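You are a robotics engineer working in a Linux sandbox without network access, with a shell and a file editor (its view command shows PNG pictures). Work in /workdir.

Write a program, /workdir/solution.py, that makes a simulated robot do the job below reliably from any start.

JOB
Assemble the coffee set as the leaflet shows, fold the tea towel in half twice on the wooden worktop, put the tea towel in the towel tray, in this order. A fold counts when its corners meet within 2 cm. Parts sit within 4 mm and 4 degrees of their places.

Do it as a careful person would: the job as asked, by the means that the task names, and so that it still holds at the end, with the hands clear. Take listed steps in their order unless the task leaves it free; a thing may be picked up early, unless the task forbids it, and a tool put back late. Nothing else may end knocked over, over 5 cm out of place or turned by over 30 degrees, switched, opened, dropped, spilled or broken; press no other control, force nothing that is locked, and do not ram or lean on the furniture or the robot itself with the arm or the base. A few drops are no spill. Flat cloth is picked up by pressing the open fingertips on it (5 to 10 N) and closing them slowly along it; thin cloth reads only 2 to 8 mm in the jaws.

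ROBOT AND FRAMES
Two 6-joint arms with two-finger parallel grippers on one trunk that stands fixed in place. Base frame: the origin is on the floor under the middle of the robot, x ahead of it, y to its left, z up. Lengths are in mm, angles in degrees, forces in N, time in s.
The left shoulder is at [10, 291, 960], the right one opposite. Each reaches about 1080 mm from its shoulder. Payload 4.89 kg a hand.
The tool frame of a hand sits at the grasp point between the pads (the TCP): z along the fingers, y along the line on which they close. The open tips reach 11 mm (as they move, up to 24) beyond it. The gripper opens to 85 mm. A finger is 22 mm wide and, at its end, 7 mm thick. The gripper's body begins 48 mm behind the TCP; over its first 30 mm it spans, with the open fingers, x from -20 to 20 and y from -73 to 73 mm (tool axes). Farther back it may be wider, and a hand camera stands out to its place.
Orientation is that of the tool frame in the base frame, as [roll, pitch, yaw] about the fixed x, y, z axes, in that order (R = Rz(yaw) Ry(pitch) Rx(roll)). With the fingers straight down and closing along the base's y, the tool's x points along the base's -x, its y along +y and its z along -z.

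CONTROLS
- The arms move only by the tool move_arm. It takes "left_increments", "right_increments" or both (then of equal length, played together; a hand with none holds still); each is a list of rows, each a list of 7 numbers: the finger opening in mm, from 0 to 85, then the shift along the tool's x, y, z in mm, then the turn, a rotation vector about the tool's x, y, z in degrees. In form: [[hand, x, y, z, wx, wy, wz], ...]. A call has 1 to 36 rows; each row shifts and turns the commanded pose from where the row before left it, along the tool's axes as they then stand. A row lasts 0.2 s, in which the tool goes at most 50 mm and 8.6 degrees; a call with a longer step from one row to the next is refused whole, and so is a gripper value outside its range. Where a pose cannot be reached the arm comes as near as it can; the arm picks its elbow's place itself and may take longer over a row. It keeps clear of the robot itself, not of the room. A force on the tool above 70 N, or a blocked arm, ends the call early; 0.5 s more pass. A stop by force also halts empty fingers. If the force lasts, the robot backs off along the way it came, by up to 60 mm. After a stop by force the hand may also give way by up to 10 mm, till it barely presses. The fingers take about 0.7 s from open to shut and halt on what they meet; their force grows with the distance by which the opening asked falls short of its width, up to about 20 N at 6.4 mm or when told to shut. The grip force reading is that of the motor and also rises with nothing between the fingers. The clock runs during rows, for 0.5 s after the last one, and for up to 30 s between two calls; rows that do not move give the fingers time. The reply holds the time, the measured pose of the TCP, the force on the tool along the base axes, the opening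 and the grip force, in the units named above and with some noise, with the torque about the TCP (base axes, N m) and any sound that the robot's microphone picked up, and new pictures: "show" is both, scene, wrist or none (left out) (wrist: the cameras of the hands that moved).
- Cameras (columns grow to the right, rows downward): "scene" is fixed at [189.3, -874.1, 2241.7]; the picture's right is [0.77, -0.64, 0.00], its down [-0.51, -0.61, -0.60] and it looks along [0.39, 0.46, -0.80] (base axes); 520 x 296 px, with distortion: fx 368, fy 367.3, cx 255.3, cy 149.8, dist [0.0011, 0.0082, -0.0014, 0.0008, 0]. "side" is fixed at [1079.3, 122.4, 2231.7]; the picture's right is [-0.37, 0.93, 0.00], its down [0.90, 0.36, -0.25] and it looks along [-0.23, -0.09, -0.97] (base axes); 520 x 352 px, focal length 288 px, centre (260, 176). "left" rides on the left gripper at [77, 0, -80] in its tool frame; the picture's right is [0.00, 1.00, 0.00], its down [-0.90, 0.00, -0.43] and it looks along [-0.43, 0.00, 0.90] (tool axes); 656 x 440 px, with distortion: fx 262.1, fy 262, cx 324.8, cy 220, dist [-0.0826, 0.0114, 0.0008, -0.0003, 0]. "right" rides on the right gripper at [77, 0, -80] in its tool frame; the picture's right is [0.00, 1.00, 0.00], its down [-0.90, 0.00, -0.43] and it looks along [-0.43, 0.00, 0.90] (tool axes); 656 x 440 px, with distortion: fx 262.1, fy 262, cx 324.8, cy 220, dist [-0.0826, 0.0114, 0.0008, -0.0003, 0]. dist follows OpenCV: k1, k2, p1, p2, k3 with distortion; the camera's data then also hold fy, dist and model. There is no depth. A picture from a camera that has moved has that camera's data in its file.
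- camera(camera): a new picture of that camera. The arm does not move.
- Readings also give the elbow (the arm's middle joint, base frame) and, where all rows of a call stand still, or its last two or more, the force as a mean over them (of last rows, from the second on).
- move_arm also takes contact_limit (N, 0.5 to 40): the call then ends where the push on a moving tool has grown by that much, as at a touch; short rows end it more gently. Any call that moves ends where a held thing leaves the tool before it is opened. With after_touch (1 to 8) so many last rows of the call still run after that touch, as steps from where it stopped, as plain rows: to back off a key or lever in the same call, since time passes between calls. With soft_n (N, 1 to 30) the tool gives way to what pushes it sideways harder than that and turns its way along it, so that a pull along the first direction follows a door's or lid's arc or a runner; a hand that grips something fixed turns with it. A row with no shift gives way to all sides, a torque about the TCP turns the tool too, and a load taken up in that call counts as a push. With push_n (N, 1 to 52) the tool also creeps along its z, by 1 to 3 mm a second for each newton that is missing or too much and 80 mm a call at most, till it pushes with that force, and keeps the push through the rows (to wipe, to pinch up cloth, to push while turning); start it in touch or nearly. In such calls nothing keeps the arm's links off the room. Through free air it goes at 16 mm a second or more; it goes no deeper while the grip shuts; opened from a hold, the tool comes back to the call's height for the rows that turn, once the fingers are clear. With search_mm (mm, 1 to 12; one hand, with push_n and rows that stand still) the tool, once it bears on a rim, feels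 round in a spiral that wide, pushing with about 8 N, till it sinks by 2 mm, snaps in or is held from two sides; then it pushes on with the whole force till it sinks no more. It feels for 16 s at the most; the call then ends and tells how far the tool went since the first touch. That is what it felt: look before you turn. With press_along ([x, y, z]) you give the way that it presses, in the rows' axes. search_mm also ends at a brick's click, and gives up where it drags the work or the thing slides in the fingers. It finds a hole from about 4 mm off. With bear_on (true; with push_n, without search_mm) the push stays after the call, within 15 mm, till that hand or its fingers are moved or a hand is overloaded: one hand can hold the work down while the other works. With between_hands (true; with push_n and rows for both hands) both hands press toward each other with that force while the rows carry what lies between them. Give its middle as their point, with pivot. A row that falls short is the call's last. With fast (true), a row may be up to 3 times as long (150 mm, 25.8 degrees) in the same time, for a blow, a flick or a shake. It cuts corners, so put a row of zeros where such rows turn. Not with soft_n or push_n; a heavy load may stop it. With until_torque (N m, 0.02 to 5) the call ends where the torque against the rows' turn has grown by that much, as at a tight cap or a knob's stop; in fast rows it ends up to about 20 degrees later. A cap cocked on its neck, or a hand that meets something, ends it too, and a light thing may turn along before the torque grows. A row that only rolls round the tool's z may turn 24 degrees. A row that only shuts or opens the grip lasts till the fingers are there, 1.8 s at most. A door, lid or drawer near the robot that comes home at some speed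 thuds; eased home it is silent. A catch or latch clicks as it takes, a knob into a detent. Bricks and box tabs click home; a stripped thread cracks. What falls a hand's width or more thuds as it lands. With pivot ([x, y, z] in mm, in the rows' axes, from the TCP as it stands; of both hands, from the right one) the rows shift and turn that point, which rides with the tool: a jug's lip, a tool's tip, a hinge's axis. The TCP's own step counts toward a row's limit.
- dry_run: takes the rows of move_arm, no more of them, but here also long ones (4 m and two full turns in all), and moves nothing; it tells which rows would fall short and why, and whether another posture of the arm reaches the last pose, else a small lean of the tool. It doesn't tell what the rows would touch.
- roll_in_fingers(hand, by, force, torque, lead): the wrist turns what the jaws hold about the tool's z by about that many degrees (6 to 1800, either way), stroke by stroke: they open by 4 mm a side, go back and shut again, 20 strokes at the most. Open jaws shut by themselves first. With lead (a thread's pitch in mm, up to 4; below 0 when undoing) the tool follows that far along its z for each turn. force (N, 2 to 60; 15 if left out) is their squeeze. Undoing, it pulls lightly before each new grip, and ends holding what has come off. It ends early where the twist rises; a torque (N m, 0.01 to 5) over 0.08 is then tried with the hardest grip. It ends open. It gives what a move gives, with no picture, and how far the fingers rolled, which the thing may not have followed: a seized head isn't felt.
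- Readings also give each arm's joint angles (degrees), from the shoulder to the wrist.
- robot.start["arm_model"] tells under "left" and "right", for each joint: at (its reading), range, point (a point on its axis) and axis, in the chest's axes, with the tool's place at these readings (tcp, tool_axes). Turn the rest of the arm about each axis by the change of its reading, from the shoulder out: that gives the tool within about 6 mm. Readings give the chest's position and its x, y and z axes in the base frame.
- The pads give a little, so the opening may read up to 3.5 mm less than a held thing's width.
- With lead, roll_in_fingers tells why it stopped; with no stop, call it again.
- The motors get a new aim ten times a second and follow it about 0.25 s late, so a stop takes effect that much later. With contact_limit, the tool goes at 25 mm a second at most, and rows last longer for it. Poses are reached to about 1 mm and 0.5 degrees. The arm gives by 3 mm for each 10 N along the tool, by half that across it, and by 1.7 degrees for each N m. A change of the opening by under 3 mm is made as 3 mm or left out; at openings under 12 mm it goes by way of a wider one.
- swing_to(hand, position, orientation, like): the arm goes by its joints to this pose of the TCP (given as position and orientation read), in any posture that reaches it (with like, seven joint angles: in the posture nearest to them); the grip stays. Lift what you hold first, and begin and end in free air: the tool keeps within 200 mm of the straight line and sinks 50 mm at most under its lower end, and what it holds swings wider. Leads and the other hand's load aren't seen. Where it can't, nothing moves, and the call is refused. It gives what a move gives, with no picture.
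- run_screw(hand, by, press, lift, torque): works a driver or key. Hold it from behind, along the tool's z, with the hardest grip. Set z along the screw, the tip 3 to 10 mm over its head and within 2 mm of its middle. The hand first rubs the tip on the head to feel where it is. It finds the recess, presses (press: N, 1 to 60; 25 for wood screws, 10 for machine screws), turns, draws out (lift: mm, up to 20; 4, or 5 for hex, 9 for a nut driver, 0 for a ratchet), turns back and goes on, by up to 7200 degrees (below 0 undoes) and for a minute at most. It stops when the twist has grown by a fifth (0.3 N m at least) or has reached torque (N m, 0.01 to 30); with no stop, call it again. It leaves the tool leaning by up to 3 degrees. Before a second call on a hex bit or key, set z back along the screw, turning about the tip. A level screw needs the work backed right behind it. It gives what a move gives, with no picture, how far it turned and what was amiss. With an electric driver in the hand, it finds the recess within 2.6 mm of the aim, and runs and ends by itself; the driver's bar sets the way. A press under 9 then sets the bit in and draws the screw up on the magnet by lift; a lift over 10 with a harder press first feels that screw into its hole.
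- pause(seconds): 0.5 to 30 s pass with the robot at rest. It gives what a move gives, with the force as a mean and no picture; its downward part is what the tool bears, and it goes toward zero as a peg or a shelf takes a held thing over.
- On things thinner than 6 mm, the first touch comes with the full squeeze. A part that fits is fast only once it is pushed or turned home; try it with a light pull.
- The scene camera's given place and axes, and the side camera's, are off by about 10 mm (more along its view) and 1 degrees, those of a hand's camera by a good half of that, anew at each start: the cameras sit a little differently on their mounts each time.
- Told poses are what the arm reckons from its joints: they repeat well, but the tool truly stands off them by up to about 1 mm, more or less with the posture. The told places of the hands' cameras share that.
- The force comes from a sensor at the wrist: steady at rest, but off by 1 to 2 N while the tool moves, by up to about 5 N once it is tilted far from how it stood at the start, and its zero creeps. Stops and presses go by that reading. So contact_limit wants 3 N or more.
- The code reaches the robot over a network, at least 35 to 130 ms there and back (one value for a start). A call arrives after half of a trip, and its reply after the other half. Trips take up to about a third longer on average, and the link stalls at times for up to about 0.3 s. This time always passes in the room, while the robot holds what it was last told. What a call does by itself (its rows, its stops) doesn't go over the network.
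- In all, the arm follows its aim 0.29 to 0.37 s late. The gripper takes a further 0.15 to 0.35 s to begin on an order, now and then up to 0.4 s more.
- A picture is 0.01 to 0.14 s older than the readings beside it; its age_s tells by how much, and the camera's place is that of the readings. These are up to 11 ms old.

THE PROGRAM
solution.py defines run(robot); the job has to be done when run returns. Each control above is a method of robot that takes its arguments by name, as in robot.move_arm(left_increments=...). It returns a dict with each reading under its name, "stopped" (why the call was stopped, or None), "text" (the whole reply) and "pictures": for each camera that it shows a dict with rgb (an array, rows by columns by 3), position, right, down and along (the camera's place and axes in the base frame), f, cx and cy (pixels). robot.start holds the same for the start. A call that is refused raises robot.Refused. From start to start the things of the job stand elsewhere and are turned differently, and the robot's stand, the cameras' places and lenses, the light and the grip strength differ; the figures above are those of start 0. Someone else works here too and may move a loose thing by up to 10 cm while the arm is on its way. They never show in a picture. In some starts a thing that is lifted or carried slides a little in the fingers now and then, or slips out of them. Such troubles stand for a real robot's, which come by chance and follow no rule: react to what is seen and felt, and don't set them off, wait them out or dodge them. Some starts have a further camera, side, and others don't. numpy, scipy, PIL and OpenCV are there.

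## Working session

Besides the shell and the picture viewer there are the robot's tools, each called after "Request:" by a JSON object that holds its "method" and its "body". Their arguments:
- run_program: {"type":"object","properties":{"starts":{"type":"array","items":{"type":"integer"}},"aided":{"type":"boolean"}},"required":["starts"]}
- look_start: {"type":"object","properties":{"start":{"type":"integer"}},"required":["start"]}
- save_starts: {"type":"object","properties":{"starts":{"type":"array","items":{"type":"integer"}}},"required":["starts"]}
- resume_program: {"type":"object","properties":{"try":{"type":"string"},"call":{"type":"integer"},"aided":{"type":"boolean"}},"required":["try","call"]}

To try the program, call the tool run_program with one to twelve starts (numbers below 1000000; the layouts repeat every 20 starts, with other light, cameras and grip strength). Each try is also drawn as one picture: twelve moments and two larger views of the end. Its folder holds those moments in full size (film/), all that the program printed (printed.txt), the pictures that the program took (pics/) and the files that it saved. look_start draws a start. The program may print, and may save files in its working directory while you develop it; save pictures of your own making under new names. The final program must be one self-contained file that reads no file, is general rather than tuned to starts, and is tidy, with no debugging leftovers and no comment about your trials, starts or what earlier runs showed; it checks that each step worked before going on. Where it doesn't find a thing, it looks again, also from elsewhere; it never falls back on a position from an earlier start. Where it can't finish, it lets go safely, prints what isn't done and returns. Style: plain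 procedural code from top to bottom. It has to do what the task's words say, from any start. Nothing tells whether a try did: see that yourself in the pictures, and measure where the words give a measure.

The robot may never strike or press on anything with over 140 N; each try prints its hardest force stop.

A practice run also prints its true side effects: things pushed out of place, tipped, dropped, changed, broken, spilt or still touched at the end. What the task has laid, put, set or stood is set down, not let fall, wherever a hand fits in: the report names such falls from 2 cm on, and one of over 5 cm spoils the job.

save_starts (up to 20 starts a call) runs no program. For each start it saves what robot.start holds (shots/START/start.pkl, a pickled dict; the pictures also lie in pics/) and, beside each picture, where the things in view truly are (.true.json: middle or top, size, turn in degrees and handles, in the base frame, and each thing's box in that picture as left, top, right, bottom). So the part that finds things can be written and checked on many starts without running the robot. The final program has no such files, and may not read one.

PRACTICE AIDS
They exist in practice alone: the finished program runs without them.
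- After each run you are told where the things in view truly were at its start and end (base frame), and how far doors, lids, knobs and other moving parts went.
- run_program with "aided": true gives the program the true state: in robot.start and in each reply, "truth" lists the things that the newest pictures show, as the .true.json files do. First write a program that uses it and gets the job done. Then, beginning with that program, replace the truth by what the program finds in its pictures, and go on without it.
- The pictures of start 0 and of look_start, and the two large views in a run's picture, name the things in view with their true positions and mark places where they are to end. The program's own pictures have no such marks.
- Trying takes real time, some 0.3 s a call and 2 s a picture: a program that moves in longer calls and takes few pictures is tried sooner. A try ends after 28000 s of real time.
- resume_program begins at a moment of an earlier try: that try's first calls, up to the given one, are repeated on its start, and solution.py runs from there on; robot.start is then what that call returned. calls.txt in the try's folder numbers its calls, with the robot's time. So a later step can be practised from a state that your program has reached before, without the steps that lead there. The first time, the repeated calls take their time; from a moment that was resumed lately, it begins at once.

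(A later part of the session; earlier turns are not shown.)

View /workdir/tmp/m.png

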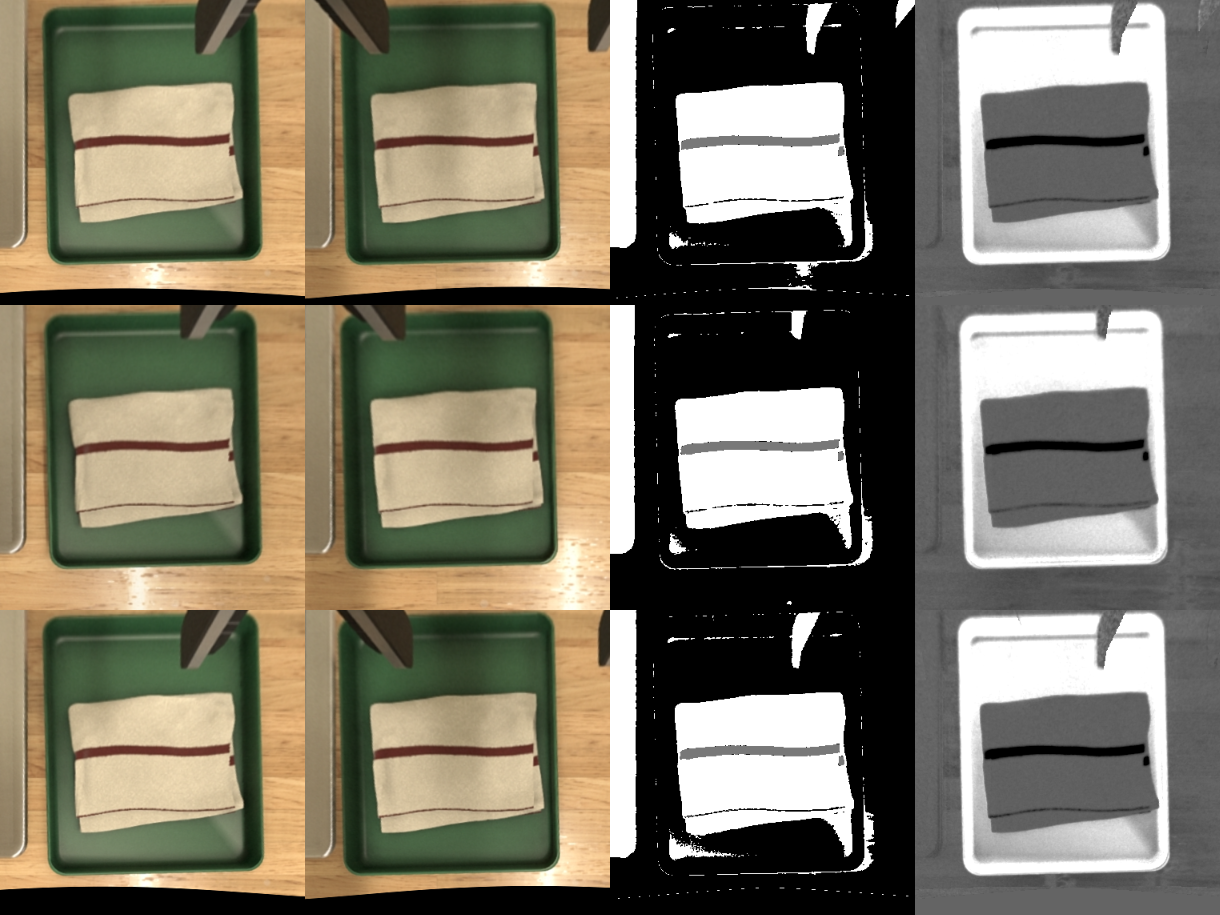

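```bash
cd /workdir && cat src/a_head.py src/b_move.py src/c_see.py
```

```text
"""Assembles the coffee set, folds the tea towel in half twice and lays it in the towel tray.

A pose is [x, y, z, lean_x, lean_y, spin]: the point between the shut fingertips (mm, base frame), how far the
fingers lean from straight down toward +x and +y, and their turn about the vertical (degrees).
"""
import itertools

import cv2
import numpy as np
from scipy import ndimage
from scipy.optimize import least_squares
from scipy.spatial.transform import Rotation

TABLE = 910.0                       # height of the worktop
HANDS = ('left', 'right')
SIDE = {'left': 1, 'right': -1}
DOWN = np.diag([-1.0, 1.0, -1.0])   # tool axes with the fingers straight down
TIP = 24.0                          # the shut fingertips lie this far beyond the TCP
CAMERA = np.array([77.0, 0.0, -80.0 - TIP])
REACH = 805.0                       # the most that stretch() may be

# The parts in the leaflet's order. width and opening: of the grip; hold: height of the fingertips over the
# part's foot; seat: height of its foot over the worktop once in place; sure: score at which it counts as seen.
PARTS = {
    'tasting glass': dict(radius=29, height=70, width=57, opening=80, hold=38, seat=8.3, ring='big ring', sure=0.42),
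    'filter saucer': dict(radius=40, height=18, width=79.5, opening=85, hold=4, seat=72, ring='big ring', sure=0.58),
    'filter chamber': dict(radius=26, height=52, width=51.5, opening=74, hold=26, seat=79.7, ring='big ring', sure=0.55),
    'filter press': dict(radius=22, height=41, width=12, opening=36, hold=31, seat=82.3, ring='big ring', sure=0.62),
    'filter lid': dict(radius=28, height=27, width=16, opening=38, hold=16, seat=125.4, ring='big ring', sure=0.68),
    'milk pot': dict(radius=19, height=44, width=37, opening=58, hold=14, seat=8, ring='small ring', sure=0.62),
}
RINGS = ('big ring', 'small ring')
RING_SPACING = 79.0

TOWEL = (301.0, 403.0)              # the open towel, front to back and side to side
TRAY = (250.0, 300.0)               # the tray's rim, side to side and front to back
THINNEST = 0.7                      # the jaws read more than this with cloth in them
OVERHANG = 30                       # how far the near hem is drawn over the front edge
TAKEN_UP = 43                       # the cloth that the pinch and the crease take up in the first fold
ASIDE = 2                           # how far the first fold sets the top layer to the right

# How far each hand reaches over in the second fold, as the top layer draws back when the towel is carried.
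SIDE_OVER = {'left': 6, 'right': 12}
# The second fold's arc: the share of the way gone and the height of the hands there.
ARC = ((0, 0.03, 0.25, 0.45, 0.55, 0.65, 0.8, 0.92, 1), (0, 14, 107, 184, 193, 166, 95, 31, 0))
# The spine's way down into the tray: its place to the left of the tray's middle and its height.
TRAY_WAY = ((-140, 130), (-55, 130), (35, 80), (78, 22))

# A picture is read in four tones: brightness, blue against red, green against both, and the blue tone less what
# overexposure adds to it.
LIGHT, BLUE, GREEN, PALE = 0, 1, 2, 3
FAINT = (0.05, 0.025, 0.012)        # slope per mm of each tone below which an edge counts for little

# The level circles that each thing shows: tone, +1 where the tone falls outward, radius, height over its foot.
CIRCLES = {
    'tasting glass': [(BLUE, 1, 29.5, 70), (BLUE, -1, 25.5, 70), (BLUE, 1, 24.5, 10), (GREEN, 1, 29.5, 68)],
    'filter saucer': [(BLUE, 1, 40.5, 18), (LIGHT, 1, 26, 9), (LIGHT, -1, 29, 9)],
    'filter chamber': [(BLUE, 1, 26.5, 52), (LIGHT, -1, 23, 52)],
    'filter press': [(BLUE, 1, 22.5, 5), (BLUE, 1, 6, 41)],
    'filter lid': [(BLUE, 1, 28, 8), (LIGHT, -1, 8.5, 22)],
    'milk pot': [(BLUE, 1, 19.5, 44), (LIGHT, -1, 15, 42)],
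    'big ring': [(GREEN, 1, 36.5, 11), (GREEN, -1, 27, 10)],
    'small ring': [(GREEN, 1, 26, 10), (GREEN, -1, 17, 10)],
}
PRESS_KNOB = [(LIGHT, 1, 6, 41)]    # all that shows of the press inside the chamber

# Viewpoints over the worktop: the camera's x, y and z, then the hand's tilt and spin.
SURVEY = {
    'left': [(640, 480, 1270, 0, 0), (760, 560, 1230, 0, -75), (620, 300, 1220, 12, 0), (760, 300, 1230, 0, 75),
             (680, 330, 1270, 0, -30)],
    'right': [(640, -400, 1270, 0, 0), (740, -490, 1230, 0, 75), (620, -280, 1220, 12, 0), (740, -170, 1230, 0, -75),
              (640, -100, 1270, 0, 0)],
}
PARKED = {'left': (450, 450, 1150, 0, 0, 0), 'right': (450, -450, 1150, 0, 0, 0)}

now = {}      # the robot, its newest readings and the openings last asked for
known = {}    # what has been seen: camera corrections, the worktop's bounds and the foot of each thing


# ---------------------------------------------------------------- poses and moves

def vec(*values):
    return np.array(values, float)


def norm(a):
    return np.linalg.norm(a, axis=-1)


def heading(angle):
    return vec(np.cos(np.radians(angle)), np.sin(np.radians(angle)), 0)


def posed(point, tilt=0, spin=0):
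    """The pose whose fingers lean by tilt away from the side that the camera is on."""
    return np.r_[point, tilt * heading(spin)[:2], spin]


def shifted(p, x=0, y=0, z=0):
    return p + vec(x, y, z, 0, 0, 0)


def axes(poses):
    """The tool axes (as columns) of one pose or of many."""
    lean = Rotation.from_rotvec(poses[..., [4, 3, 5]] * (1, -1, 0), degrees=True)
    spin = Rotation.from_rotvec(poses[..., 3:] * (0, 0, 1), degrees=True)
    return (lean * spin).as_matrix() @ DOWN


def pose(hand):
    R = Rotation.from_euler('xyz', now[hand + '_orientation'], degrees=True).as_matrix()
    level = max(norm(R[:2, 2]), 1e-9)
    lean = R[:2, 2] / level * np.degrees(np.arctan2(level, -R[2, 2]))
    rest = DOWN @ axes(vec(0, 0, 0, *lean, 0)).T @ R @ DOWN
    return np.r_[now[hand + '_position'] + TIP * R[:, 2], lean, np.degrees(np.arctan2(rest[1, 0], rest[0, 0]))]


def width(hand):
    return now[hand + '_grip_width']


def stretch(hand, poses):
    """The distance that the upper arm and the forearm have to span for these poses."""
    z = axes(poses)[..., 2]
    wrist = poses[..., :3] - (242 + TIP) * z - (60, 420 * SIDE[hand], 960)
    turn = np.arctan2(wrist[..., 1], wrist[..., 0]) + SIDE[hand] * np.arcsin(134 / norm(wrist[..., :2]))
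    out = np.stack([np.cos(turn), np.sin(turn), 0 * turn], -1)
    link = np.cross(z, np.cross((0, 0, 1), out))
    joint = wrist - 100 * link / norm(link)[..., None]
    return np.hypot((joint * out).sum(-1), joint[..., 2])


def reachable(hand, p):
    """The pose p, drawn back toward the robot as far as the hand's reach needs."""
    while stretch(hand, p) > REACH and p[0] > 400:
        p = shifted(p, -5)
    return p


def play(paths, grips=None, **options):
    """Plays one pose and opening a row for each hand; tells whether all rows ran and the hands got there."""
    count = len(next(iter(paths.values())))
    openings = {h: np.broadcast_to(now[h + '_asked'] if grips is None else grips, count) for h in paths}
    for first in range(0, count, 36):
        rows = {}
        for hand, path in paths.items():
            chain = np.vstack([pose(hand), path[first:first + 36]])
            R = axes(chain)
            tcp = chain[:, :3] - TIP * R[:, :, 2]
            shifts = np.einsum('ni,nij->nj', np.diff(tcp, axis=0), R[:-1])
            turns = Rotation.from_matrix(R[:-1].transpose(0, 2, 1) @ R[1:]).as_rotvec(degrees=True)
            rows[hand + '_increments'] = np.c_[openings[hand][first:first + 36], shifts, turns].tolist()
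            now[hand + '_asked'] = rows[hand + '_increments'][-1][0]
        last = first + 36 >= count
        now.update(now['robot'].move_arm(**rows, **(options if last else {**options, 'show': 'none'})))
        short = max(norm(pose(hand)[:3] - path[:first + 36][-1][:3]) for hand, path in paths.items())
        if now['stopped'] or short > (6 if last else 10) and 'push_n' not in options:
            return False
    return True


def move(ways, grip=None, step=40, rest=0, **options):
    """Moves the hands in step through their poses, at most step mm a row, then rests for so many rows."""
    chains = {hand: np.vstack([pose(hand), way]) for hand, way in ways.items()}
    legs = [np.abs(np.diff(chain, axis=0)) for chain in chains.values()]
    rows = np.max([np.maximum(norm(d[:, :3]) / step, (norm(d[:, 3:5]) + d[:, 5]) / 7.5) for d in legs], axis=0)
    clock = np.r_[0, np.cumsum(rows + 1e-6)]
    ticks = np.r_[np.linspace(0, clock[-1], int(np.ceil(clock[-1])) + 1)[1:], [clock[-1]] * rest]
    paths = {hand: np.stack([np.interp(ticks, clock, c) for c in chain.T], 1) for hand, chain in chains.items()}
    return play(paths, grip, **options)


def stay(hands, grips, **options):
    return play({hand: np.tile(pose(hand), (len(grips), 1)) for hand in hands}, grips, **options)


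def release(hand):
    """Lowers what a hand still holds till it touches, and lets it go."""
    if THINNEST < width(hand) and now[hand + '_asked'] < width(hand) - 0.5:
        move({hand: np.r_[pose(hand)[:2], TABLE + 4, pose(hand)[3:]]}, step=5, contact_limit=4)
        stay([hand], [min(width(hand) + 14, 85)])


def require(worked, failure):
    if not worked:
        raise RuntimeError(failure)


# ---------------------------------------------------------------- keeping clear of things

def finger_end(opening):
    """Where the fingers end along the tool's z, from the shut fingertips."""
    return np.interp(opening, (20, 36, 58, 72, 85), (0, -1.5, -5, -8.5, -13))


def hull(opening):
    """Points on the gripper and its camera, in tool axes from the shut fingertips."""
    end, half = finger_end(opening), opening / 2
    boxes = [((-11, 11), (half, half + 8), (end - 20, end)), ((-13, 13), (half, half + 18), (end - 40, end - 20)),
             ((-18, 18), (half, min(73, half + 33)), (-72, end - 40)),
             ((-20, 20), (0, min(73, half + 38)), (-102, -72)), ((40, 102), (0, 35), (-144, -90))]
    points = [np.array(list(itertools.product(*[np.linspace(*span, 4) for span in box]))) for box in boxes]
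    points += [[44 * heading(a) + (0, 0, z) for a in range(0, 181, 22)] for z in (-102, -134, -174)]
    points = np.vstack(points)
    return np.vstack([points, points * (1, -1, 1)])


def obstacles(but=None):
    """The board and the parts as upright cylinders: x, y, radius and the height of the top."""
    big, small = (known[ring] for ring in RINGS)
    things = [(*(big + (small - big) * k)[:2], 50, TABLE + 13) for k in (-0.1, 0.45, 0.95)]
    for name, part in PARTS.items():
        if name != but and name in known:
            things.append((*known[name][:2], part['radius'], known[name][2] + part['height']))
    return things


def spread(poses, points):
    return poses[:, None, :3] + points @ axes(poses).transpose(0, 2, 1)


def clearance(poses, points, things):
    """For each pose, how near the points come to the things or to the leaflet, which leans back."""
    P = spread(poses, points)
    gap = 0.8 * (known['leaflet'] + 0.6 * (P[..., 2] - TABLE) - P[..., 0])
    for x, y, radius, top in things:
        gap = np.minimum(gap, np.hypot(np.maximum(norm(P[..., :2] - (x, y)) - radius, 0), np.maximum(P[..., 2] - top, 0)))
    return gap.min(1)


def lowest(poses, points, things, beside, above):
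    """For each pose, the least height at which the points pass everything by these margins."""
    P = spread(poses, points)
    floor = np.maximum(TABLE + above, TABLE + (P[..., 0] + beside - known['leaflet']) / 0.6)
    for x, y, radius, top in things:
        floor = np.where(norm(P[..., :2] - (x, y)) < radius + beside, np.maximum(floor, top + above), floor)
    return poses[:, 2] + (floor - P[..., 2]).max(1)


def travel(goal, points, things, margin=22, **options):
    """Takes the right hand to the goal, or as low over it as is clear, by the shortest clear way within reach."""
    start = pose('right')
    vias = [goal] + [end + np.r_[radius * heading(a), 0, 0, 0] for end in (start, goal) for radius in (90, 180)
                     for a in range(0, 360, 45)]
    best = None
    for via in vias:
        way = np.vstack([np.linspace(a, b, 2 + int(max(norm((b - a)[:2]) / 12, abs(b - a)[5] / 6)))
                         for a, b in ((start, via), (via, goal))])
        gone = np.r_[0, np.cumsum(norm(np.diff(way[:, :2], axis=0)) + np.abs(np.diff(way[:, 5])))]
        beside = np.minimum(margin, 3 + 0.2 * np.minimum(gone, gone[-1] - gone))
        floor = lowest(way, points, things, beside[:, None], margin)
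        z = (floor - 2 * np.maximum(np.abs(gone - gone[:, None]) - 12, 0)).max(1)
        z = np.maximum(z, np.interp(gone, gone[[0, -1]], (start[2], goal[2])))
        way[:, 2] = np.minimum(np.maximum.accumulate(z), np.maximum.accumulate(z[::-1])[::-1])
        way = np.vstack([way, shifted(goal, z=max(floor[-1] - goal[2], 0))])
        beyond = max(stretch('right', way).max() - max(REACH + 5, stretch('right', start)), 0)
        cost = gone[-1] + 3 * way[:, 2].max() + 1000 * beyond
        if best is None or cost < best[0]:
            best = (cost, way)
        if via is goal and beyond == 0:
            break
    return move({'right': best[1]}, **options)


# ---------------------------------------------------------------- pictures

def view(hand):
    """The newest picture of a hand's camera, with its tones and the pixels that the fingers leave free."""
    picture = now['pictures'][hand]
    log = np.log(picture['rgb'].astype(np.float32) + 6)
    tones = [log.mean(2), log[..., 2] - log[..., 0], log[..., 1] - 0.55 * log[..., 0] - 0.45 * log[..., 2]]
    tones.append(tones[BLUE] - np.float32(np.interp(picture['rgb'][..., 0], (244, 252), (0, 0.14))))
    t = 8 + 1.1 * width(hand)
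    finger = np.array([(0, 408), (t + 10, 408), (t + 12, 355), (t + 8, 330), (t - 12, 280), (t - 12, 256), (t + 36, 256),
                       (t + 80, 325), (t + 150, 335), (t + 235, 425), (t + 235, 445), (0, 445)])
    free = np.ones(log.shape[:2], np.uint8)
    for side in (1, -1):
        cv2.fillPoly(free, [np.int32(finger * (side, 1) + (picture['cx'], picture['cy'] - 220))], 0)
    return dict(picture, hand=hand, tones=tones, free=free, position=vec(*picture['position']),
                axes=np.array([picture['right'], picture['down'], picture['along']], float))


def eye(v, correction=None):
    """The place and the axes (as rows) of a view's camera, corrected for how it sits on its mount."""
    c = known[v['hand']] if correction is None else correction
    return v['position'] + c[:3] @ v['axes'], Rotation.from_rotvec(c[3:], degrees=True).as_matrix() @ v['axes']


def project(v, points):
    place, R = eye(v)
    q = (points - place) @ R.T
    depth = np.maximum(q[..., 2], 1)
    x, y = q[..., 0] / depth, q[..., 1] / depth
    k1, k2, p1, p2, k3 = v.get('dist', np.zeros(5))
    r = np.minimum(x * x + y * y, 4)
    s = 1 + r * (k1 + r * (k2 + r * k3))
    column = v['f'] * (x * s + 2 * p1 * x * y + p2 * (r + 2 * x * x)) + v['cx']
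    row = v.get('fy', v['f']) * (y * s + p1 * (r + 2 * y * y) + 2 * p2 * x * y) + v['cy']
    return np.stack([column, row], -1).astype(np.float32)


def plane(low, high, cell, z):
    """A grid of points at height z; its rows go along x and its columns along y."""
    x, y = np.meshgrid(*[np.arange(low[k], high[k] + 1e-6, cell) for k in (0, 1)], indexing='ij')
    return np.stack([x, y, np.full_like(x, z)], -1)


def sample(image, pixels):
    return cv2.remap(image, pixels, None, cv2.INTER_LINEAR)


def blur(image, sigma):
    return cv2.GaussianBlur(image, (0, 0), sigma)


def matches(a, b, half, span):
    """Where patches of one flattened picture lie in another: row, column, shift and how firm the shift is."""
    for r, c in np.argwhere((a[1] & b[1])[::20, ::20]) * 20:
        n = half + span
        s = cv2.matchTemplate(b[0][r - n:r + n + 1, c - n:c + n + 1], a[0][r - half:r + half + 1, c - half:c + half + 1],
                              cv2.TM_CCOEFF_NORMED)
        i, j = np.unravel_index(s.argmax(), s.shape)
        if s[i, j] < 0.6 or not (0 < i < 2 * span and 0 < j < 2 * span):
            continue
        k = s[i - 1:i + 2, j - 1:j + 2].astype(float)
        mixed = (k[0, 2] + k[2, 0] - k[0, 0] - k[2, 2]) / 4
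        bend = np.array([[2 * k[1, 1] - k[0, 1] - k[2, 1], mixed], [mixed, 2 * k[1, 1] - k[1, 0] - k[1, 2]]])
        if np.linalg.eigvalsh(bend)[0] > 0.004:
            shift = vec(i, j) - span + np.linalg.solve(bend, vec(k[2, 1] - k[0, 1], k[1, 2] - k[1, 0]) / 2)
            yield r, c, shift, np.linalg.cholesky(bend / 0.2)


def calibrate(views):
    """Finds how both hand cameras sit on their mounts, from the wood grain that their views have in common."""
    cell, half = 1.5, 14
    P = plane((560, -680), (1150, 700), cell, TABLE)
    for span in (12, 3):
        flat = []
        for v in views:
            pixels = project(v, P)
            light = sample(v['tones'][LIGHT], pixels)
            seen = sample(v['free'], pixels) * (norm(P - v['position']) < 560)
            flat.append((np.clip(blur(light, 0.8) - blur(light, 4), -0.08, 0.08),
                         cv2.erode(seen, np.ones((2 * (half + span) + 1,) * 2, np.uint8), borderValue=0)))
        pairs = []
        for i, j in itertools.combinations(range(len(views)), 2):
            found = [(P[r, c], P[r, c] + vec(*shift * cell, 0), firm) for r, c, shift, firm in matches(flat[i], flat[j], half, span)]
            if found:
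                here, there, firm = map(np.array, zip(*found))
                rays = [(v, (points - eye(v)[0]) @ eye(v)[1].T) for v, points in ((views[i], here), (views[j], there))]
                pairs.append((*rays, firm))

        def landing(x, v, rays):
            place, R = eye(v, x[:6] if v['hand'] == 'left' else x[6:])
            d = rays @ R
            return place[:2] + d[:, :2] * (TABLE - place[2]) / d[:, 2:]

        def misses(x):
            apart = [np.einsum('ni,nij->nj', landing(x, *a) - landing(x, *b), firm).ravel() for a, b, firm in pairs]
            return np.concatenate(apart + [x * np.tile((0.1, 0.1, 0.1, 0.8, 0.8, 0.8), 2)])

        x = np.r_[known['left'], known['right']]
        for scale in (3, 1, 0.4):
            x = least_squares(misses, x, loss='cauchy', f_scale=scale).x
        known['left'], known['right'] = x[:6], x[6:]
    agree = np.abs(misses(x)) < 0.6
    return agree.sum() > 400 and agree.mean() > 0.5


def circle_map(views, circles, low, high, cell, z, least=0.6):
    """How well a thing with these circles fits the views (up to 1) with its foot at each point of a grid."""
    n = int(43 / cell) + 2
    dx, dy = np.mgrid[-n:n + 1, -n:n + 1] * cell
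    distance = np.hypot(dx, dy) + 1e-6
    total = weight = 0
    for tone, sign, radius, height in circles:
        P = plane(low[:2] - n * cell, high[:2] + n * cell, cell, z + height)
        ring = np.exp(-2 * ((distance - radius) / cell) ** 2)
        ring /= ring.sum()
        along_x = along_y = seen = 0
        for v in views:
            pixels = project(v, P)
            trust = cv2.erode(sample(v['free'], pixels), None) * np.clip((560 - norm(P - v['position'])) / 200, 0, 1)
            gx, gy = np.gradient(sample(v['tones'][tone], pixels), cell)
            k = trust / np.sqrt(gx * gx + gy * gy + FAINT[tone] ** 2)
            along_x, along_y, seen = along_x + gx * k, along_y + gy * k, seen + trust
        total = total - sign * (cv2.filter2D(along_x, -1, ring * dx / distance) + cv2.filter2D(along_y, -1, ring * dy / distance))
        weight = weight + cv2.filter2D(seen, -1, ring)
    return (total / np.maximum(weight, least * len(circles)))[n:-n, n:-n]


def spot(views, circles, near, span, least=0.6):
    """The score and the foot of the best fit within span (mm, one value or one for x and y) of a foot."""
    for cell in (1.5, 0.5) if np.max(span) > 12 else (0.5,):
        fit = blur(circle_map(views, circles, near[:2] - span, near[:2] + span, cell, near[2], least), 0.5 / cell)
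        near = np.r_[near[:2] - span + cell * vec(*np.unravel_index(fit.argmax(), fit.shape)), near[2]]
        span = 3
    return fit.max(), near


def mosaic(views, P, tone, share=0.5):
    """A tone at the points P: of the views that see a point, the one that this share of them lies below."""
    layers = []
    for v in views:
        pixels = project(v, P)
        layers.append(np.where(sample(v['free'], pixels) > 0, sample(v['tones'][tone], pixels) - wood(v)[tone], np.nan))
    layers = np.sort(layers, axis=0)
    rank = np.maximum(np.isfinite(layers).sum(0) - 1, 0) * share
    return np.take_along_axis(layers, rank.astype(int)[None], 0)[0]


def wood(v):
    """The tones of bare wood in a view: the reddest large part of what it shows of the worktop."""
    if 'wood' not in v:
        pixels = project(v, plane((620, -600), (1100, 700), 6, TABLE))
        tones = np.stack([sample(tone, pixels)[sample(v['free'], pixels) > 0] for tone in v['tones']], 1)
        low, high = np.percentile(tones[:, BLUE], (10, 25))
        v['wood'] = np.median(tones[(tones[:, BLUE] >= low) & (tones[:, BLUE] <= high)], axis=0)
        v['wood'][PALE] = v['wood'][BLUE]
    return v['wood']


def find_front_edge(views):
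    P = plane((480, -450), (760, 450), 1, TABLE)
    blue = np.nan_to_num(mosaic(views, P, BLUE), nan=0.5)
    step = np.median(blue[:-4] - blue[4:], axis=1)
    require(step.max() > 0.1, 'the front edge of the worktop was not found')
    return P[ndimage.gaussian_filter1d(step, 1).argmax() + 2, 0, 0]


def find_leaflet(views):
    """The x of the leaflet's foot: the nearest long pale band behind the parts."""
    feet = np.array([known[name] for name in CIRCLES if name in known])
    P = plane((feet[:, 0].max(), feet[:, 1].min()), (known['edge'] + 600, feet[:, 1].max()), 2, TABLE)
    pale = ndimage.binary_opening(np.nan_to_num(mosaic(views, P, BLUE)) > 0.25, np.ones((2, 70)))
    rows = np.flatnonzero(pale.any(1))
    return P[rows[0] if len(rows) else -1, 0, 0] - 5


def viewpoint(x, y, z, tilt, spin):
    p = posed((x, y, z), tilt, spin)
    return shifted(p, *-axes(p) @ CAMERA)


def survey(hands, aside=0):
    """Pictures from every viewpoint of these hands, moved aside by so many mm."""
    views = []
    for k in range(len(SURVEY['right'])):
        goals = {hand: shifted(viewpoint(*SURVEY[hand][k]), -aside, aside) for hand in hands}
        if k == 0 and 'leaflet' in known:
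            travel(goals['right'], hull(85), obstacles())
        move(goals, grip=85, rest=2, show='wrist')
        views += [view(hand) for hand in hands if hand in now['pictures']]
    return views
```

```bash
cd /workdir && cat src/d_set.py
```

```text
# ---------------------------------------------------------------- the coffee set

def seat_of(name):
    return known[PARTS[name]['ring']] + (0, 0, PARTS[name]['seat'])


def find_board(views):
    middle, span = vec(known['edge'] + 220, -290, TABLE), vec(220, 390)
    (big_score, big), (small_score, small) = (spot(views, CIRCLES[ring], middle, span) for ring in RINGS)
    found = big_score > 0.35 and small_score > 0.35 and abs(norm(big - small) - RING_SPACING) < 4
    if found:
        known.update(zip(RINGS, (big, small)))
    return found


def find_part(views, name):
    """Looks for an upright part on the worktop and on the board."""
    middle, span = vec(known['edge'] + 220, -290, TABLE), vec(220, 390)
    fits = [spot(views, CIRCLES[name], middle, span)]
    if RINGS[0] in known:
        fits.append(spot(views, CIRCLES[name], (known[RINGS[0]] + known[RINGS[1]]) / 2 + (0, 0, 8), 80))
    score, foot = max(fits, key=lambda fit: fit[0])
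    found = score > 0.7 * PARTS[name]['sure']
    if found:
        known[name] = foot
    return found


def first_look():
    """Calibrates the cameras and finds the worktop's bounds, the board and the parts."""
    views = []
    for aside in (0, 40, -40):
        views = views[-10:] + survey(HANDS, aside)
        if calibrate(views):
            known['edge'] = find_front_edge(views)
            if all([find_part(views, name) for name in PARTS] + [find_board(views), find_tray(views)]):
                known['leaflet'] = find_leaflet(views)
                known['towel'] = outline(views, (known['edge'] + 5, -400), (known['leaflet'] - 10, known['tray'][1]), TABLE).mean(0)
                move({'left': vec(*PARKED['left'])})
                return
    raise RuntimeError('the board, the six parts and the tray were not all found')


def look_again(loose):
    """Surveys the board and the loose parts anew; the first of these has to be found."""
    for aside in (0, 40):
        views = survey(['right'], aside)
        find_board(views)
        if [find_part(views, name) for name in loose][0]:
            return
    raise RuntimeError(f'the {loose[0]} was not found')


def follow(v, loose):
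    """Updates the loose parts that a view shows, also where they have been moved; returns their names."""
    shown = []
    for name in loose:
        for span in (8, 115):
            score, foot = spot([v], CIRCLES[name], known[name], span)
            if score > PARTS[name]['sure']:
                known[name] = foot
                shown.append(name)
                break
    return shown


def grip_pose(name, foot, tilt, spin):
    """The pose in which the fingers hold a part that stands at this foot."""
    part = PARTS[name]
    p = posed(foot, tilt, spin)
    lean = np.sin(np.radians(abs(tilt)))
    over = part['hold'] + (11 * lean if name in ('filter saucer', 'filter lid') else 0)
    return shifted(p, *(vec(0, 0, over) - axes(p)[:, 2] * finger_end(part['width'])))


def plan_grip(name):
    """The tilt, and the spins for picking and for seating, that keep the hand clear and within reach."""
    part = PARTS[name]
    tilts, spins = np.arange(-16, 25, 2), np.arange(-170, 171, 10)
    under = [thing for thing in obstacles(name) if norm(vec(*thing[:2]) - seat_of(name)[:2]) < 10]
    beside = [thing for thing in obstacles(name) if thing not in under]
    rise = part['height'] - part['hold'] + 30
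    merits = []
    for foot, opening, things in ((known[name], part['opening'], obstacles(name)), (seat_of(name), part['width'] + 12, beside)):
        poses = np.array([grip_pose(name, foot, tilt, spin) for tilt in tilts for spin in spins])
        beyond = np.maximum(stretch('right', shifted(poses, z=max(rise, 70))), stretch('right', poses)) - REACH
        wrist = np.degrees(np.arctan2(foot[1] + 420, foot[0] - 60)) - 10 - poses[:, 5]
        beyond = np.maximum(beyond, np.abs(wrist) - 166)
        merit = np.minimum(clearance(poses, hull(opening), things), 16) - np.abs(poses[:, 5]) / 40 - 2 * np.maximum(beyond, 0)
        merits.append(merit.reshape(len(tilts), -1))
    k = (merits[0].max(1) + merits[1].max(1) - 0.4 * np.abs(tilts)).argmax()
    return tilts[k], spins[merits[0][k].argmax()], spins[merits[1][k].argmax()]


def hover_over(p, height):
    """A pose about so high over p that is clear of everything and within reach."""
    p = shifted(p, z=height)
    for _ in range(60):
        p[2] = max(p[2], lowest(p[None], hull(85), obstacles(), 24, 24)[0])
        if stretch('right', p) < REACH:
            break
        p[:2] += 4 * (vec(60, -420) - p[:2]) / norm(vec(60, -420) - p[:2])
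    return p


def pick(name, loose):
    """Looks at a part from above and grips it; returns the tilt and the spin for seating it, or None."""
    part = PARTS[name]
    for _ in range(3):
        planned = {other: known[other] for other in loose}
        tilt, spin, seat_spin = plan_grip(name)
        hover = hover_over(grip_pose(name, known[name], tilt, spin), part['height'] - part['hold'] + 50)
        travel(hover, hull(85), obstacles(), grip=85, rest=2, show='wrist')
        if name not in follow(view('right'), loose):
            return None
        if all(norm(known[other] - planned[other]) < 8 for other in loose):
            break
    p = grip_pose(name, known[name], tilt, spin)
    above = shifted(p, z=part['height'] - part['hold'] + 8)
    if not travel(above, hull(part['opening']), obstacles(name), margin=8, grip=part['opening'], step=25, rest=1):
        return None
    if move({'right': p}, step=10, contact_limit=5):
        stay(['right'], [max(part['width'] - 8, 0)])
        if holding(name):
            return tilt, seat_spin
    let_go(part['opening'], above[2] - pose('right')[2])
    return None


def holding(name):
    return -3.5 < width('right') - PARTS[name]['width'] < 2


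def let_go(opening, rise):
    stay(['right'], [min(opening, 85)])
    move({'right': shifted(pose('right'), z=rise)}, step=12)


def board_in_place(name, load):
    """Whether the ring or the saucer that shows past the held part is still where it was."""
    v = view('right')
    outline = project(v, spread(pose('right')[None], load)[0])
    cv2.fillConvexPoly(v['free'], cv2.convexHull(np.int32(outline)), 0)
    mark = 'filter saucer' if name in ('filter chamber', 'filter press', 'filter lid') else PARTS[name]['ring']
    score, foot = spot([v], CIRCLES[mark][:1], known[mark], 8, least=0.2)
    return score > 0.45 and norm(foot - known[mark]) < 4.5


def set_down(name, foot, tilt, spin, held, load):
    """Carries the held part over a foot; returns the pose that sets it there, or None if it has slipped out."""
    p = posed(foot, tilt, spin)
    p = shifted(p, *-axes(p) @ held)
    arrived = travel(p, np.vstack([hull(PARTS[name]['width']), load]), obstacles(name), margin=19, step=22, rest=2, show='wrist')
    require(arrived or not holding(name), f'the {name} could not be carried to its place')
    return p if holding(name) else None


def touch_down(p, lift):
    """Raises the held part by lift and lowers it over p till it touches; returns how far above p it does."""
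    if lift:
        raised = shifted(pose('right'), z=lift)
        move({'right': [raised, np.r_[p[:2], raised[2], p[3:]]]}, step=7)
    move({'right': shifted(p, z=-6)}, step=4, contact_limit=4)
    return pose('right')[2] - p[2]


def lower(p, rim):
    """Lowers the held part on to its seat; where it bears as high as a rim, taps round for the lowest place."""
    places, heights = [p], [touch_down(p, 0)]
    for angle in (0, 180, 60, 240, 120, 300):
        if heights[-1] < rim or np.ptp(heights) > 3:
            break
        places.append(shifted(p, *1.8 * heading(p[5] + angle)))
        heights.append(touch_down(places[-1], 7))
    for _ in range(3):
        if pose('right')[2] - p[2] > min(heights) + 1.5:
            touch_down(places[np.argmin(heights)], 7)


def put(name, tilt, spin):
    """Seats the held part, or puts it back if the board has been moved; tells whether it is seen in its place."""
    part = PARTS[name]
    start, source = pose('right'), known[name]
    R = axes(start)
    held = (source - start[:3]) @ R * (1, 0, 1)
    load = held + np.array([part['radius'] * heading(a) + (0, 0, z) for a in range(0, 360, 30) for z in (0, part['height'])]) @ R
    target = seat_of(name)
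    p = set_down(name, target, tilt, spin, held, load)
    if p is not None and not board_in_place(name, load):
        target = source
        p = set_down(name, target, tilt, start[5], held, load)
    if p is None:
        now.update(now['robot'].pause(seconds=1.5))
        return False
    lower(p, 30 if name == 'filter press' else 2.3)
    known[name] = target
    clear = part['height'] - part['hold'] + 6
    if name == 'filter press':
        let_go(part['width'] + 4, clear)
        move({'right': shifted(pose('right'), z=20)}, grip=4, step=12)
    else:
        let_go(part['width'] + 12, clear)
    travel(hover_over(pose('right'), 30), hull(85), obstacles(), step=25)
    stay(['right'], [85, 85], show='wrist')
    return target is not source and is_seated([view('right')], name)


def is_seated(views, name):
    score, foot = spot(views, PRESS_KNOB if name == 'filter press' else CIRCLES[name], seat_of(name), 12)
    if score > 0.4:
        known[name] = foot
    return score > 0.4 and norm(foot - seat_of(name)) < 4.5


def assemble():
    for k, name in enumerate(PARTS):
        loose = list(PARTS)[k:]
        for attempt in range(6):
            if attempt:
                look_again(loose)
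            grip = pick(name, loose)
            if grip is not None and put(name, *grip):
                break
        else:
            raise RuntimeError(f'the {name} could not be seated')
```

```bash
cd /workdir && cat src/e_towel.py src/z_run.py; cat mk.sh; cat tmp/var.py
```

```text
# ---------------------------------------------------------------- finding the tea towel and the tray

def outline(views, low, high, z):
    """The corners of the largest pale or red-striped patch in an area: near right, far right, far left, near left."""
    P = plane(low, high, 1, z)
    light, blue, green = (np.nan_to_num(mosaic(views, P, tone, 0)) for tone in (LIGHT, PALE, GREEN))
    pale = (blue > 0.19) & (green < 0.12) & ((light > -0.15) | (P[..., 0] > known['edge'] + 4))
    mask = ndimage.binary_closing(np.pad(pale | (green < -0.09), 9, 'edge'), np.ones((9, 1)))
    points = P[largest(ndimage.binary_opening(mask, np.ones((5, 5)))[9:-9, 9:-9])]
    corners = []
    for way in ((-1, -1, 0), (1, -1, 0), (1, 1, 0), (-1, 1, 0)):
        tip = points[(points @ way).argmax()]
        dx, dy, _ = ((tip - points) * way).T
        depths = [((across < 19.5) & (np.abs(along - 17.5) < 10)).sum() / 20 for across, along in ((dx, dy), (dy, dx))]
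        corners.append(tip + way * (vec(*depths, 0) - 19.5))
    return np.array(corners)


def largest(mask):
    patches = ndimage.label(mask)[0]
    return patches == np.bincount(patches[mask], minlength=1).argmax()


def sides(corners):
    """The lengths of an outline's right, far, left and near side."""
    return norm(np.roll(corners, -1, 0) - corners)


def depths(corners):
    """How far the far corners lie from the hem that overhangs the front edge."""
    return corners[1:3, 0] - known['edge'] + OVERHANG


def see_towel(middle, z):
    """Holds both cameras over the towel, which shows its full length, and returns the corners of its outline."""
    x, y = np.clip(middle[0] - TOWEL[0] / 2, known['edge'], 680), middle[1]
    for back, aside, height in ((0, 160, 310), (40, 200, 350), (-20, 135, 290)):
        goals = {hand: reachable(hand, viewpoint(x - back, y + aside * SIDE[hand], TABLE + height, 0, 0)) for hand in HANDS}
        move({hand: [shifted(pose(hand), z=max(TABLE + 100 - pose(hand)[2], 0)), goals[hand]] for hand in HANDS},
             grip=85, rest=2, show='wrist')
        corners = outline([view(hand) for hand in HANDS], (known['edge'] - 45, y - 330), (known['leaflet'] - 10, y + 330), TABLE + z)
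        if np.abs(sides(corners)[1::2] - TOWEL[1]).max() < 22:
            return corners
        y = np.clip(corners[:, 1].mean(), y - 60, y + 60)
    raise RuntimeError('the tea towel was not found lying flat')


def look_down(point, height):
    """The left camera's view of a point on the worktop from about this height."""
    move({'left': reachable('left', viewpoint(point[0] - height / 4, point[1], TABLE + height, 0, 0))}, grip=85, rest=2, show='wrist')
    return view('left')


def see_stack(middle):
    """Returns the corners of the twice folded towel about this middle, seen from two sides to tell it from glare."""
    for aside, height in ((55, 290), (95, 340), (70, 270)):
        views = [look_down(middle + (0, y, 0), height) for y in (aside, -aside)]
        corners = outline(views, middle - 190, middle + 190, TABLE + 8)
        if np.abs(sides(corners) - np.tile(TOWEL, 2) / 2 + 5).max() < 35:
            return corners
        middle = corners.mean(0)
    raise RuntimeError('the tea towel was not found folded twice')


def find_tray(views):
    """Looks for the green tray and notes the middle of its rim and its turn."""
    P = plane((known['edge'] - 60, 0), (known['edge'] + 600, 900), 2, TABLE + 30)
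    green = ndimage.binary_opening(np.nan_to_num(mosaic(views, P, GREEN, 0.25)) > 0.16, np.ones((9, 9)))
    middle, size, turn = cv2.minAreaRect(np.float32(P[largest(green)][:, :2]))
    found = norm(np.sort(size) - TRAY) < 30
    if found:
        known['tray'], known['tray turn'] = vec(*middle, TABLE), (turn + 45) % 90 - 45
    return found


def see_tray():
    for x, y, height in ((0, 0, 360), (-40, -70, 390), (-40, 70, 390)):
        if find_tray([look_down(known['tray'] + (x, y, 0), height)]):
            return
    raise RuntimeError('the towel tray was not found')


# ---------------------------------------------------------------- handling the tea towel

def press(hands, opening, force):
    for _ in range(4):
        stay(hands, [opening] * 4, push_n=force)
        if all(now[hand + '_force'][2] > force - 3 for hand in hands):
            break


def pinch(hands, opening, anchor=(0, 0, 0)):
    """Presses the open fingertips on the cloth and closes them along it; the finger toward anchor stays put."""
    press(hands, opening, 8)
    grips = np.r_[np.linspace(opening, 0, 7)[1:], 0, 0, 0, 0]
    paths = {}
    for hand in hands:
        p = pose(hand)
        paths[hand] = np.array([shifted(p, *vec(*anchor) * (opening - grip) / 2 + axes(p)[:, 0] * 0.15 * (-1) ** k)
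                                for k, grip in enumerate(grips)])
    play(paths, grips, push_n=8)
    return has_cloth(hands)


def has_cloth(hands):
    return all(width(hand) > THINNEST for hand in hands)


def carry(paths):
    """Carries the cloth along the paths; where a hand loses it on the first half, takes it back."""
    if play(paths) and has_cloth(paths):
        return True
    row = norm(paths['left'][:, :3] - pose('left')[:3]).argmin()
    late = row > len(paths['left']) / 2
    move({hand: path[row:] if late else path[row::-1] for hand, path in paths.items()}, step=20)
    return late


def raise_hands(hands, height):
    move({hand: shifted(pose(hand), z=height) for hand in hands}, step=20)


def leaning(hand, point, spin, toward):
    """The pose of the fingertips at a point, leaning toward that side (+1 is left) as far as reach and room need."""
    for lean in range(0, 36, 2):
        p = vec(*point, 0, toward * lean, spin) + vec(0, 0, 11 * np.sin(np.radians(lean)), 0, 0, 0)
        if stretch(hand, shifted(p, z=30)) < REACH - 5 and clearance(p[None], hull(36), obstacles())[0] > 12:
            break
    return p


def slide_to_edge(near):
    """Slides the open towel by its near corners till that hem hangs over the front edge, clear of the board."""
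    right = min(max(-110, known['big ring'][1] + 130, known['small ring'][1] + 80), near[0, 1])
    near = {'right': near[0], 'left': near[1]}
    spots = {hand: posed(near[hand] + (30, -30 * SIDE[hand], 2), 0, 90 * SIDE[hand]) for hand in HANDS}
    move({hand: [reachable(hand, shifted(spots[hand], z=170)), spots[hand]] for hand in HANDS}, grip=0, step=30)
    press(HANDS, 0, 6)
    move({hand: shifted(pose(hand), known['edge'] - OVERHANG - near[hand][0], right - near['right'][1]) for hand in HANDS},
         step=12, push_n=6)
    raise_hands(HANDS, 70)
    return see_towel(vec(0, right + TOWEL[1] / 2), 2)


def fold_forward(corners):
    """Brings the far hem to the near one with both hands."""
    far = {'right': corners[1], 'left': corners[2]}
    along = (corners[2] - corners[1]) / norm(corners[2] - corners[1])
    across = np.cross((0, 0, 1), along) * (TOWEL[0] - TAKEN_UP)
    grips = {hand: leaning(hand, (*far[hand][:2] - (2.5, 16 * SIDE[hand]), TABLE + 1), 90 * SIDE[hand], -SIDE[hand])
             for hand in HANDS}
    move({hand: [shifted(grips[hand], -40, 0, 50), shifted(grips[hand], z=3)] for hand in HANDS}, grip=36, step=25)
    s = np.linspace(0.04, 0.98, 22)[:, None]
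    arc = np.c_[(across - ASIDE * along) * (1 - np.cos(np.pi * s)) / 2 + (7 + 105 * np.sin(np.pi * s)) * (0, 0, 1), s * (35, 0, 0)]
    upright = np.maximum(2 * s - 1, 0) * (0, 0, 0, 1, 1, 0)
    over = pinch(HANDS, 36) and carry({hand: grips[hand] * (1 - upright) + arc for hand in HANDS})
    stay(HANDS, [20 if over else 36])
    move({hand: [shifted(pose(hand), -25 * over, 0, 15), shifted(pose(hand), -60, 0, 100)] for hand in HANDS}, step=12)
    return see_towel(vec(0, corners[:, 1].mean()), 7 if over else 2)


def take_hems(hem):
    """Closes the right hand's level fingers on the overhanging hems, anew until both layers are pressed flat."""
    move({'right': shifted(hem, *-45 * axes(hem)[:, 2])}, grip=50)
    move({'right': hem}, step=10, contact_limit=6)
    for _ in range(4):
        stay(['right'], [22, 0])
        if width('right') < 4:
            break
    return has_cloth(['right'])


def take_crease(crease):
    for _ in range(2):
        move({'left': [shifted(crease, z=26), shifted(crease, z=4)]}, grip=24, step=15)
        if pinch(['left'], 24, anchor=(-1, 0, 0)):
            return True
        crease = shifted(crease, -4)
    return False


def fold_sideways(corners, skew):
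    """Brings the left end to the right one: the right hand takes both hems where they overhang, the left the crease."""
    left, middle = corners[3, 1], corners[:, 1].mean()
    hem = vec(known['edge'] - 2, left - 14, TABLE + 3, 88, 0, 90)
    while stretch('right', hem) > REACH and hem[4] < 30:
        hem[3:] = np.r_[88 * heading(hem[4] * 0.8 + 2)[:2], 90 + hem[4] * 0.8 + 2]
    crease = vec(corners[2, 0] - 2, corners[2, 1] - 13, TABLE + 1, 0, 0, -90)
    move({'left': [shifted(pose('left'), y=60), shifted(crease, z=106)],
          'right': [vec(known['edge'] - 70, left - 300, TABLE + 150, 30, 0, -20), shifted(hem, -70, -150, 90)]}, grip=46)
    over = take_hems(hem) and take_crease(crease)
    if over:
        start = {'right': pose('right'), 'left': np.r_[pose('left')[:2], crease[2:]]}
        goal = {hand: (p[0] + skew, 2 * middle - p[1] - SIDE_OVER[hand]) for hand, p in start.items()}
        end = {'right': vec(*goal['right'], TABLE + 22, 78, 0, -90),
               'left': leaning('left', (*goal['left'], TABLE + 14), 90, -1)}
        s = np.linspace(0.02, 1, 34)[:, None]
        way = (1 - np.cos(np.pi * s)) / 4 + s / 2
        lift = np.interp(way, *ARC) * vec(0, 0, 1, 0, 0, 0)
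        over = carry({hand: start[hand] + (end[hand] - start[hand]) * np.c_[way, way, way, s, s, s] + lift for hand in HANDS})
    stay(['left'], [26])
    raise_hands(['left'], 110)
    stay(['right'], [18])
    move({'right': shifted(pose('right'), -50)}, step=8)
    move({'right': [vec(known['edge'] - 125, -250, TABLE + 120, 30, 0, 0), vec(*PARKED['right'])]})
    return over


def push_stack(corners, x):
    """Slides the folded towel under the open fingertips till its near side lies at this x."""
    middle = corners.mean(0)
    p = posed((*middle[:2], TABLE + 8))
    move({'left': [shifted(p, z=70), p]}, grip=70, step=25)
    press(['left'], 70, 5)
    shift = x - corners[[0, 3], 0].mean()
    move({'left': shifted(pose('left'), shift)}, step=6, push_n=5)
    raise_hands(['left'], 80)
    return middle + (shift, 0, 0)


def fold_towel():
    """Folds the towel in half twice at the front edge and slides it back on to the worktop; returns its middle."""
    near = see_towel(known['towel'], 2)[[0, 3]]
    for _ in range(3):
        corners = slide_to_edge(near)
        if depths(corners).max() < TOWEL[0] + 7:
            break
        near = corners[1:3] - (TOWEL[0], 0, 0)
    else:
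        raise RuntimeError('the tea towel could not be slid to the edge')
    skew = corners[1, 0] - corners[2, 0] + 7
    for _ in range(3):
        corners = fold_forward(corners)
        if depths(corners).min() < TOWEL[0] - 40:
            break
    require(np.abs(depths(corners) - TOWEL[0] / 2).max() < 20, 'the first fold did not come out')
    for attempt in range(3):
        if attempt:
            corners = see_towel(corners.mean(0), 7)
        if fold_sideways(corners, skew):
            return push_stack(see_stack(vec(known['edge'] + 60, corners[0, 1] + TOWEL[1] / 4, TABLE)), known['edge'] + 50)
    raise RuntimeError('the second fold was not made')


def lay_in_tray(corners):
    """Pinches the folded towel at its spine, lifts it and lays it down across the tray; returns about where it lies."""
    middle, turn = known['tray'], known['tray turn']
    spine = (corners[2] + corners[3]) / 2
    p = vec(spine[0], spine[1] - 5, TABLE + 1, 0, 0, 0)
    move({'left': shifted(p, z=60)}, grip=38, step=25)
    move({'left': shifted(p, z=6)}, step=6, contact_limit=6)
    lies = corners.mean(0)
    if pinch(['left'], 38, anchor=(0, -1, 0)):
        start = posed((*pose('left')[:2], TABLE))
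        lies = middle + np.clip((start[:3] - middle) @ heading(turn), -35, 35) * heading(turn)
        down = [posed(lies + y * heading(turn + 90) + (0, 0, z), 0, turn) for y, z in TRAY_WAY]
        if not move({'left': [shifted(start, z=30), shifted(start, z=TRAY_WAY[0][1])] + down}, step=14):
            release('left')
            lies = vec(*pose('left')[:2], TABLE) - (0, 80, 0)
    stay(['left'], [24])
    raise_hands(['left'], 120)
    return lies


def is_in_tray(middle):
    """Whether the folded towel lies within the rim, with the tray's green showing before and behind it."""
    corners, turn = see_stack(middle), known['tray turn']
    within = np.abs((corners - known['tray']) @ np.c_[heading(turn + 90), heading(turn)]) < vec(*TRAY) / 2 + 20
    beside = np.linspace(corners[:2], corners[:1:-1], 12) + vec((-18, 0, 0), (18, 0, 0))
    return within.all() and (mosaic([view('left')], beside, GREEN) > 0.1).mean() > 0.4


def put_towel_away(middle):
    for _ in range(3):
        see_tray()
        middle = lay_in_tray(see_stack(middle))
        if is_in_tray(middle):
            return
    raise RuntimeError('the tea towel could not be laid in the tray')


# ---------------------------------------------------------------- the job

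def run(robot):
    now.clear()
    now.update(robot.start, robot=robot, left_asked=85, right_asked=85)
    known.clear()
    known.update(left=np.zeros(6), right=np.zeros(6))
    left_to_do = ['assemble the coffee set', 'fold the tea towel', 'put the tea towel in the tray']
    try:
        first_look()
        assemble()
        left_to_do.pop(0)
        travel(vec(known['edge'], -300, TABLE + 200, 0, 0, 0), hull(85), obstacles())
        middle = fold_towel()
        left_to_do.pop(0)
        put_towel_away(middle)
    except (RuntimeError, robot.Refused) as failure:
        print(f'Not done: {", ".join(left_to_do)} ({failure}).')
        for hand in HANDS:
            release(hand)
        move({hand: shifted(pose(hand), z=max(TABLE + 180 - pose(hand)[2], 0)) for hand in HANDS}, step=15)
    move({hand: vec(*PARKED[hand]) for hand in HANDS})
#!/bin/sh
cd /workdir; cat src/[a-z]_*.py > main.py; cat main.py "$@" > solution.py; python3 -c "import ast;ast.parse(open('solution.py').read())"; wc -l main.py

def assemble(): pass
V = start_no()//20 % 2
if V: SIDE_OVER = {'left': 12, 'right': 12}
```

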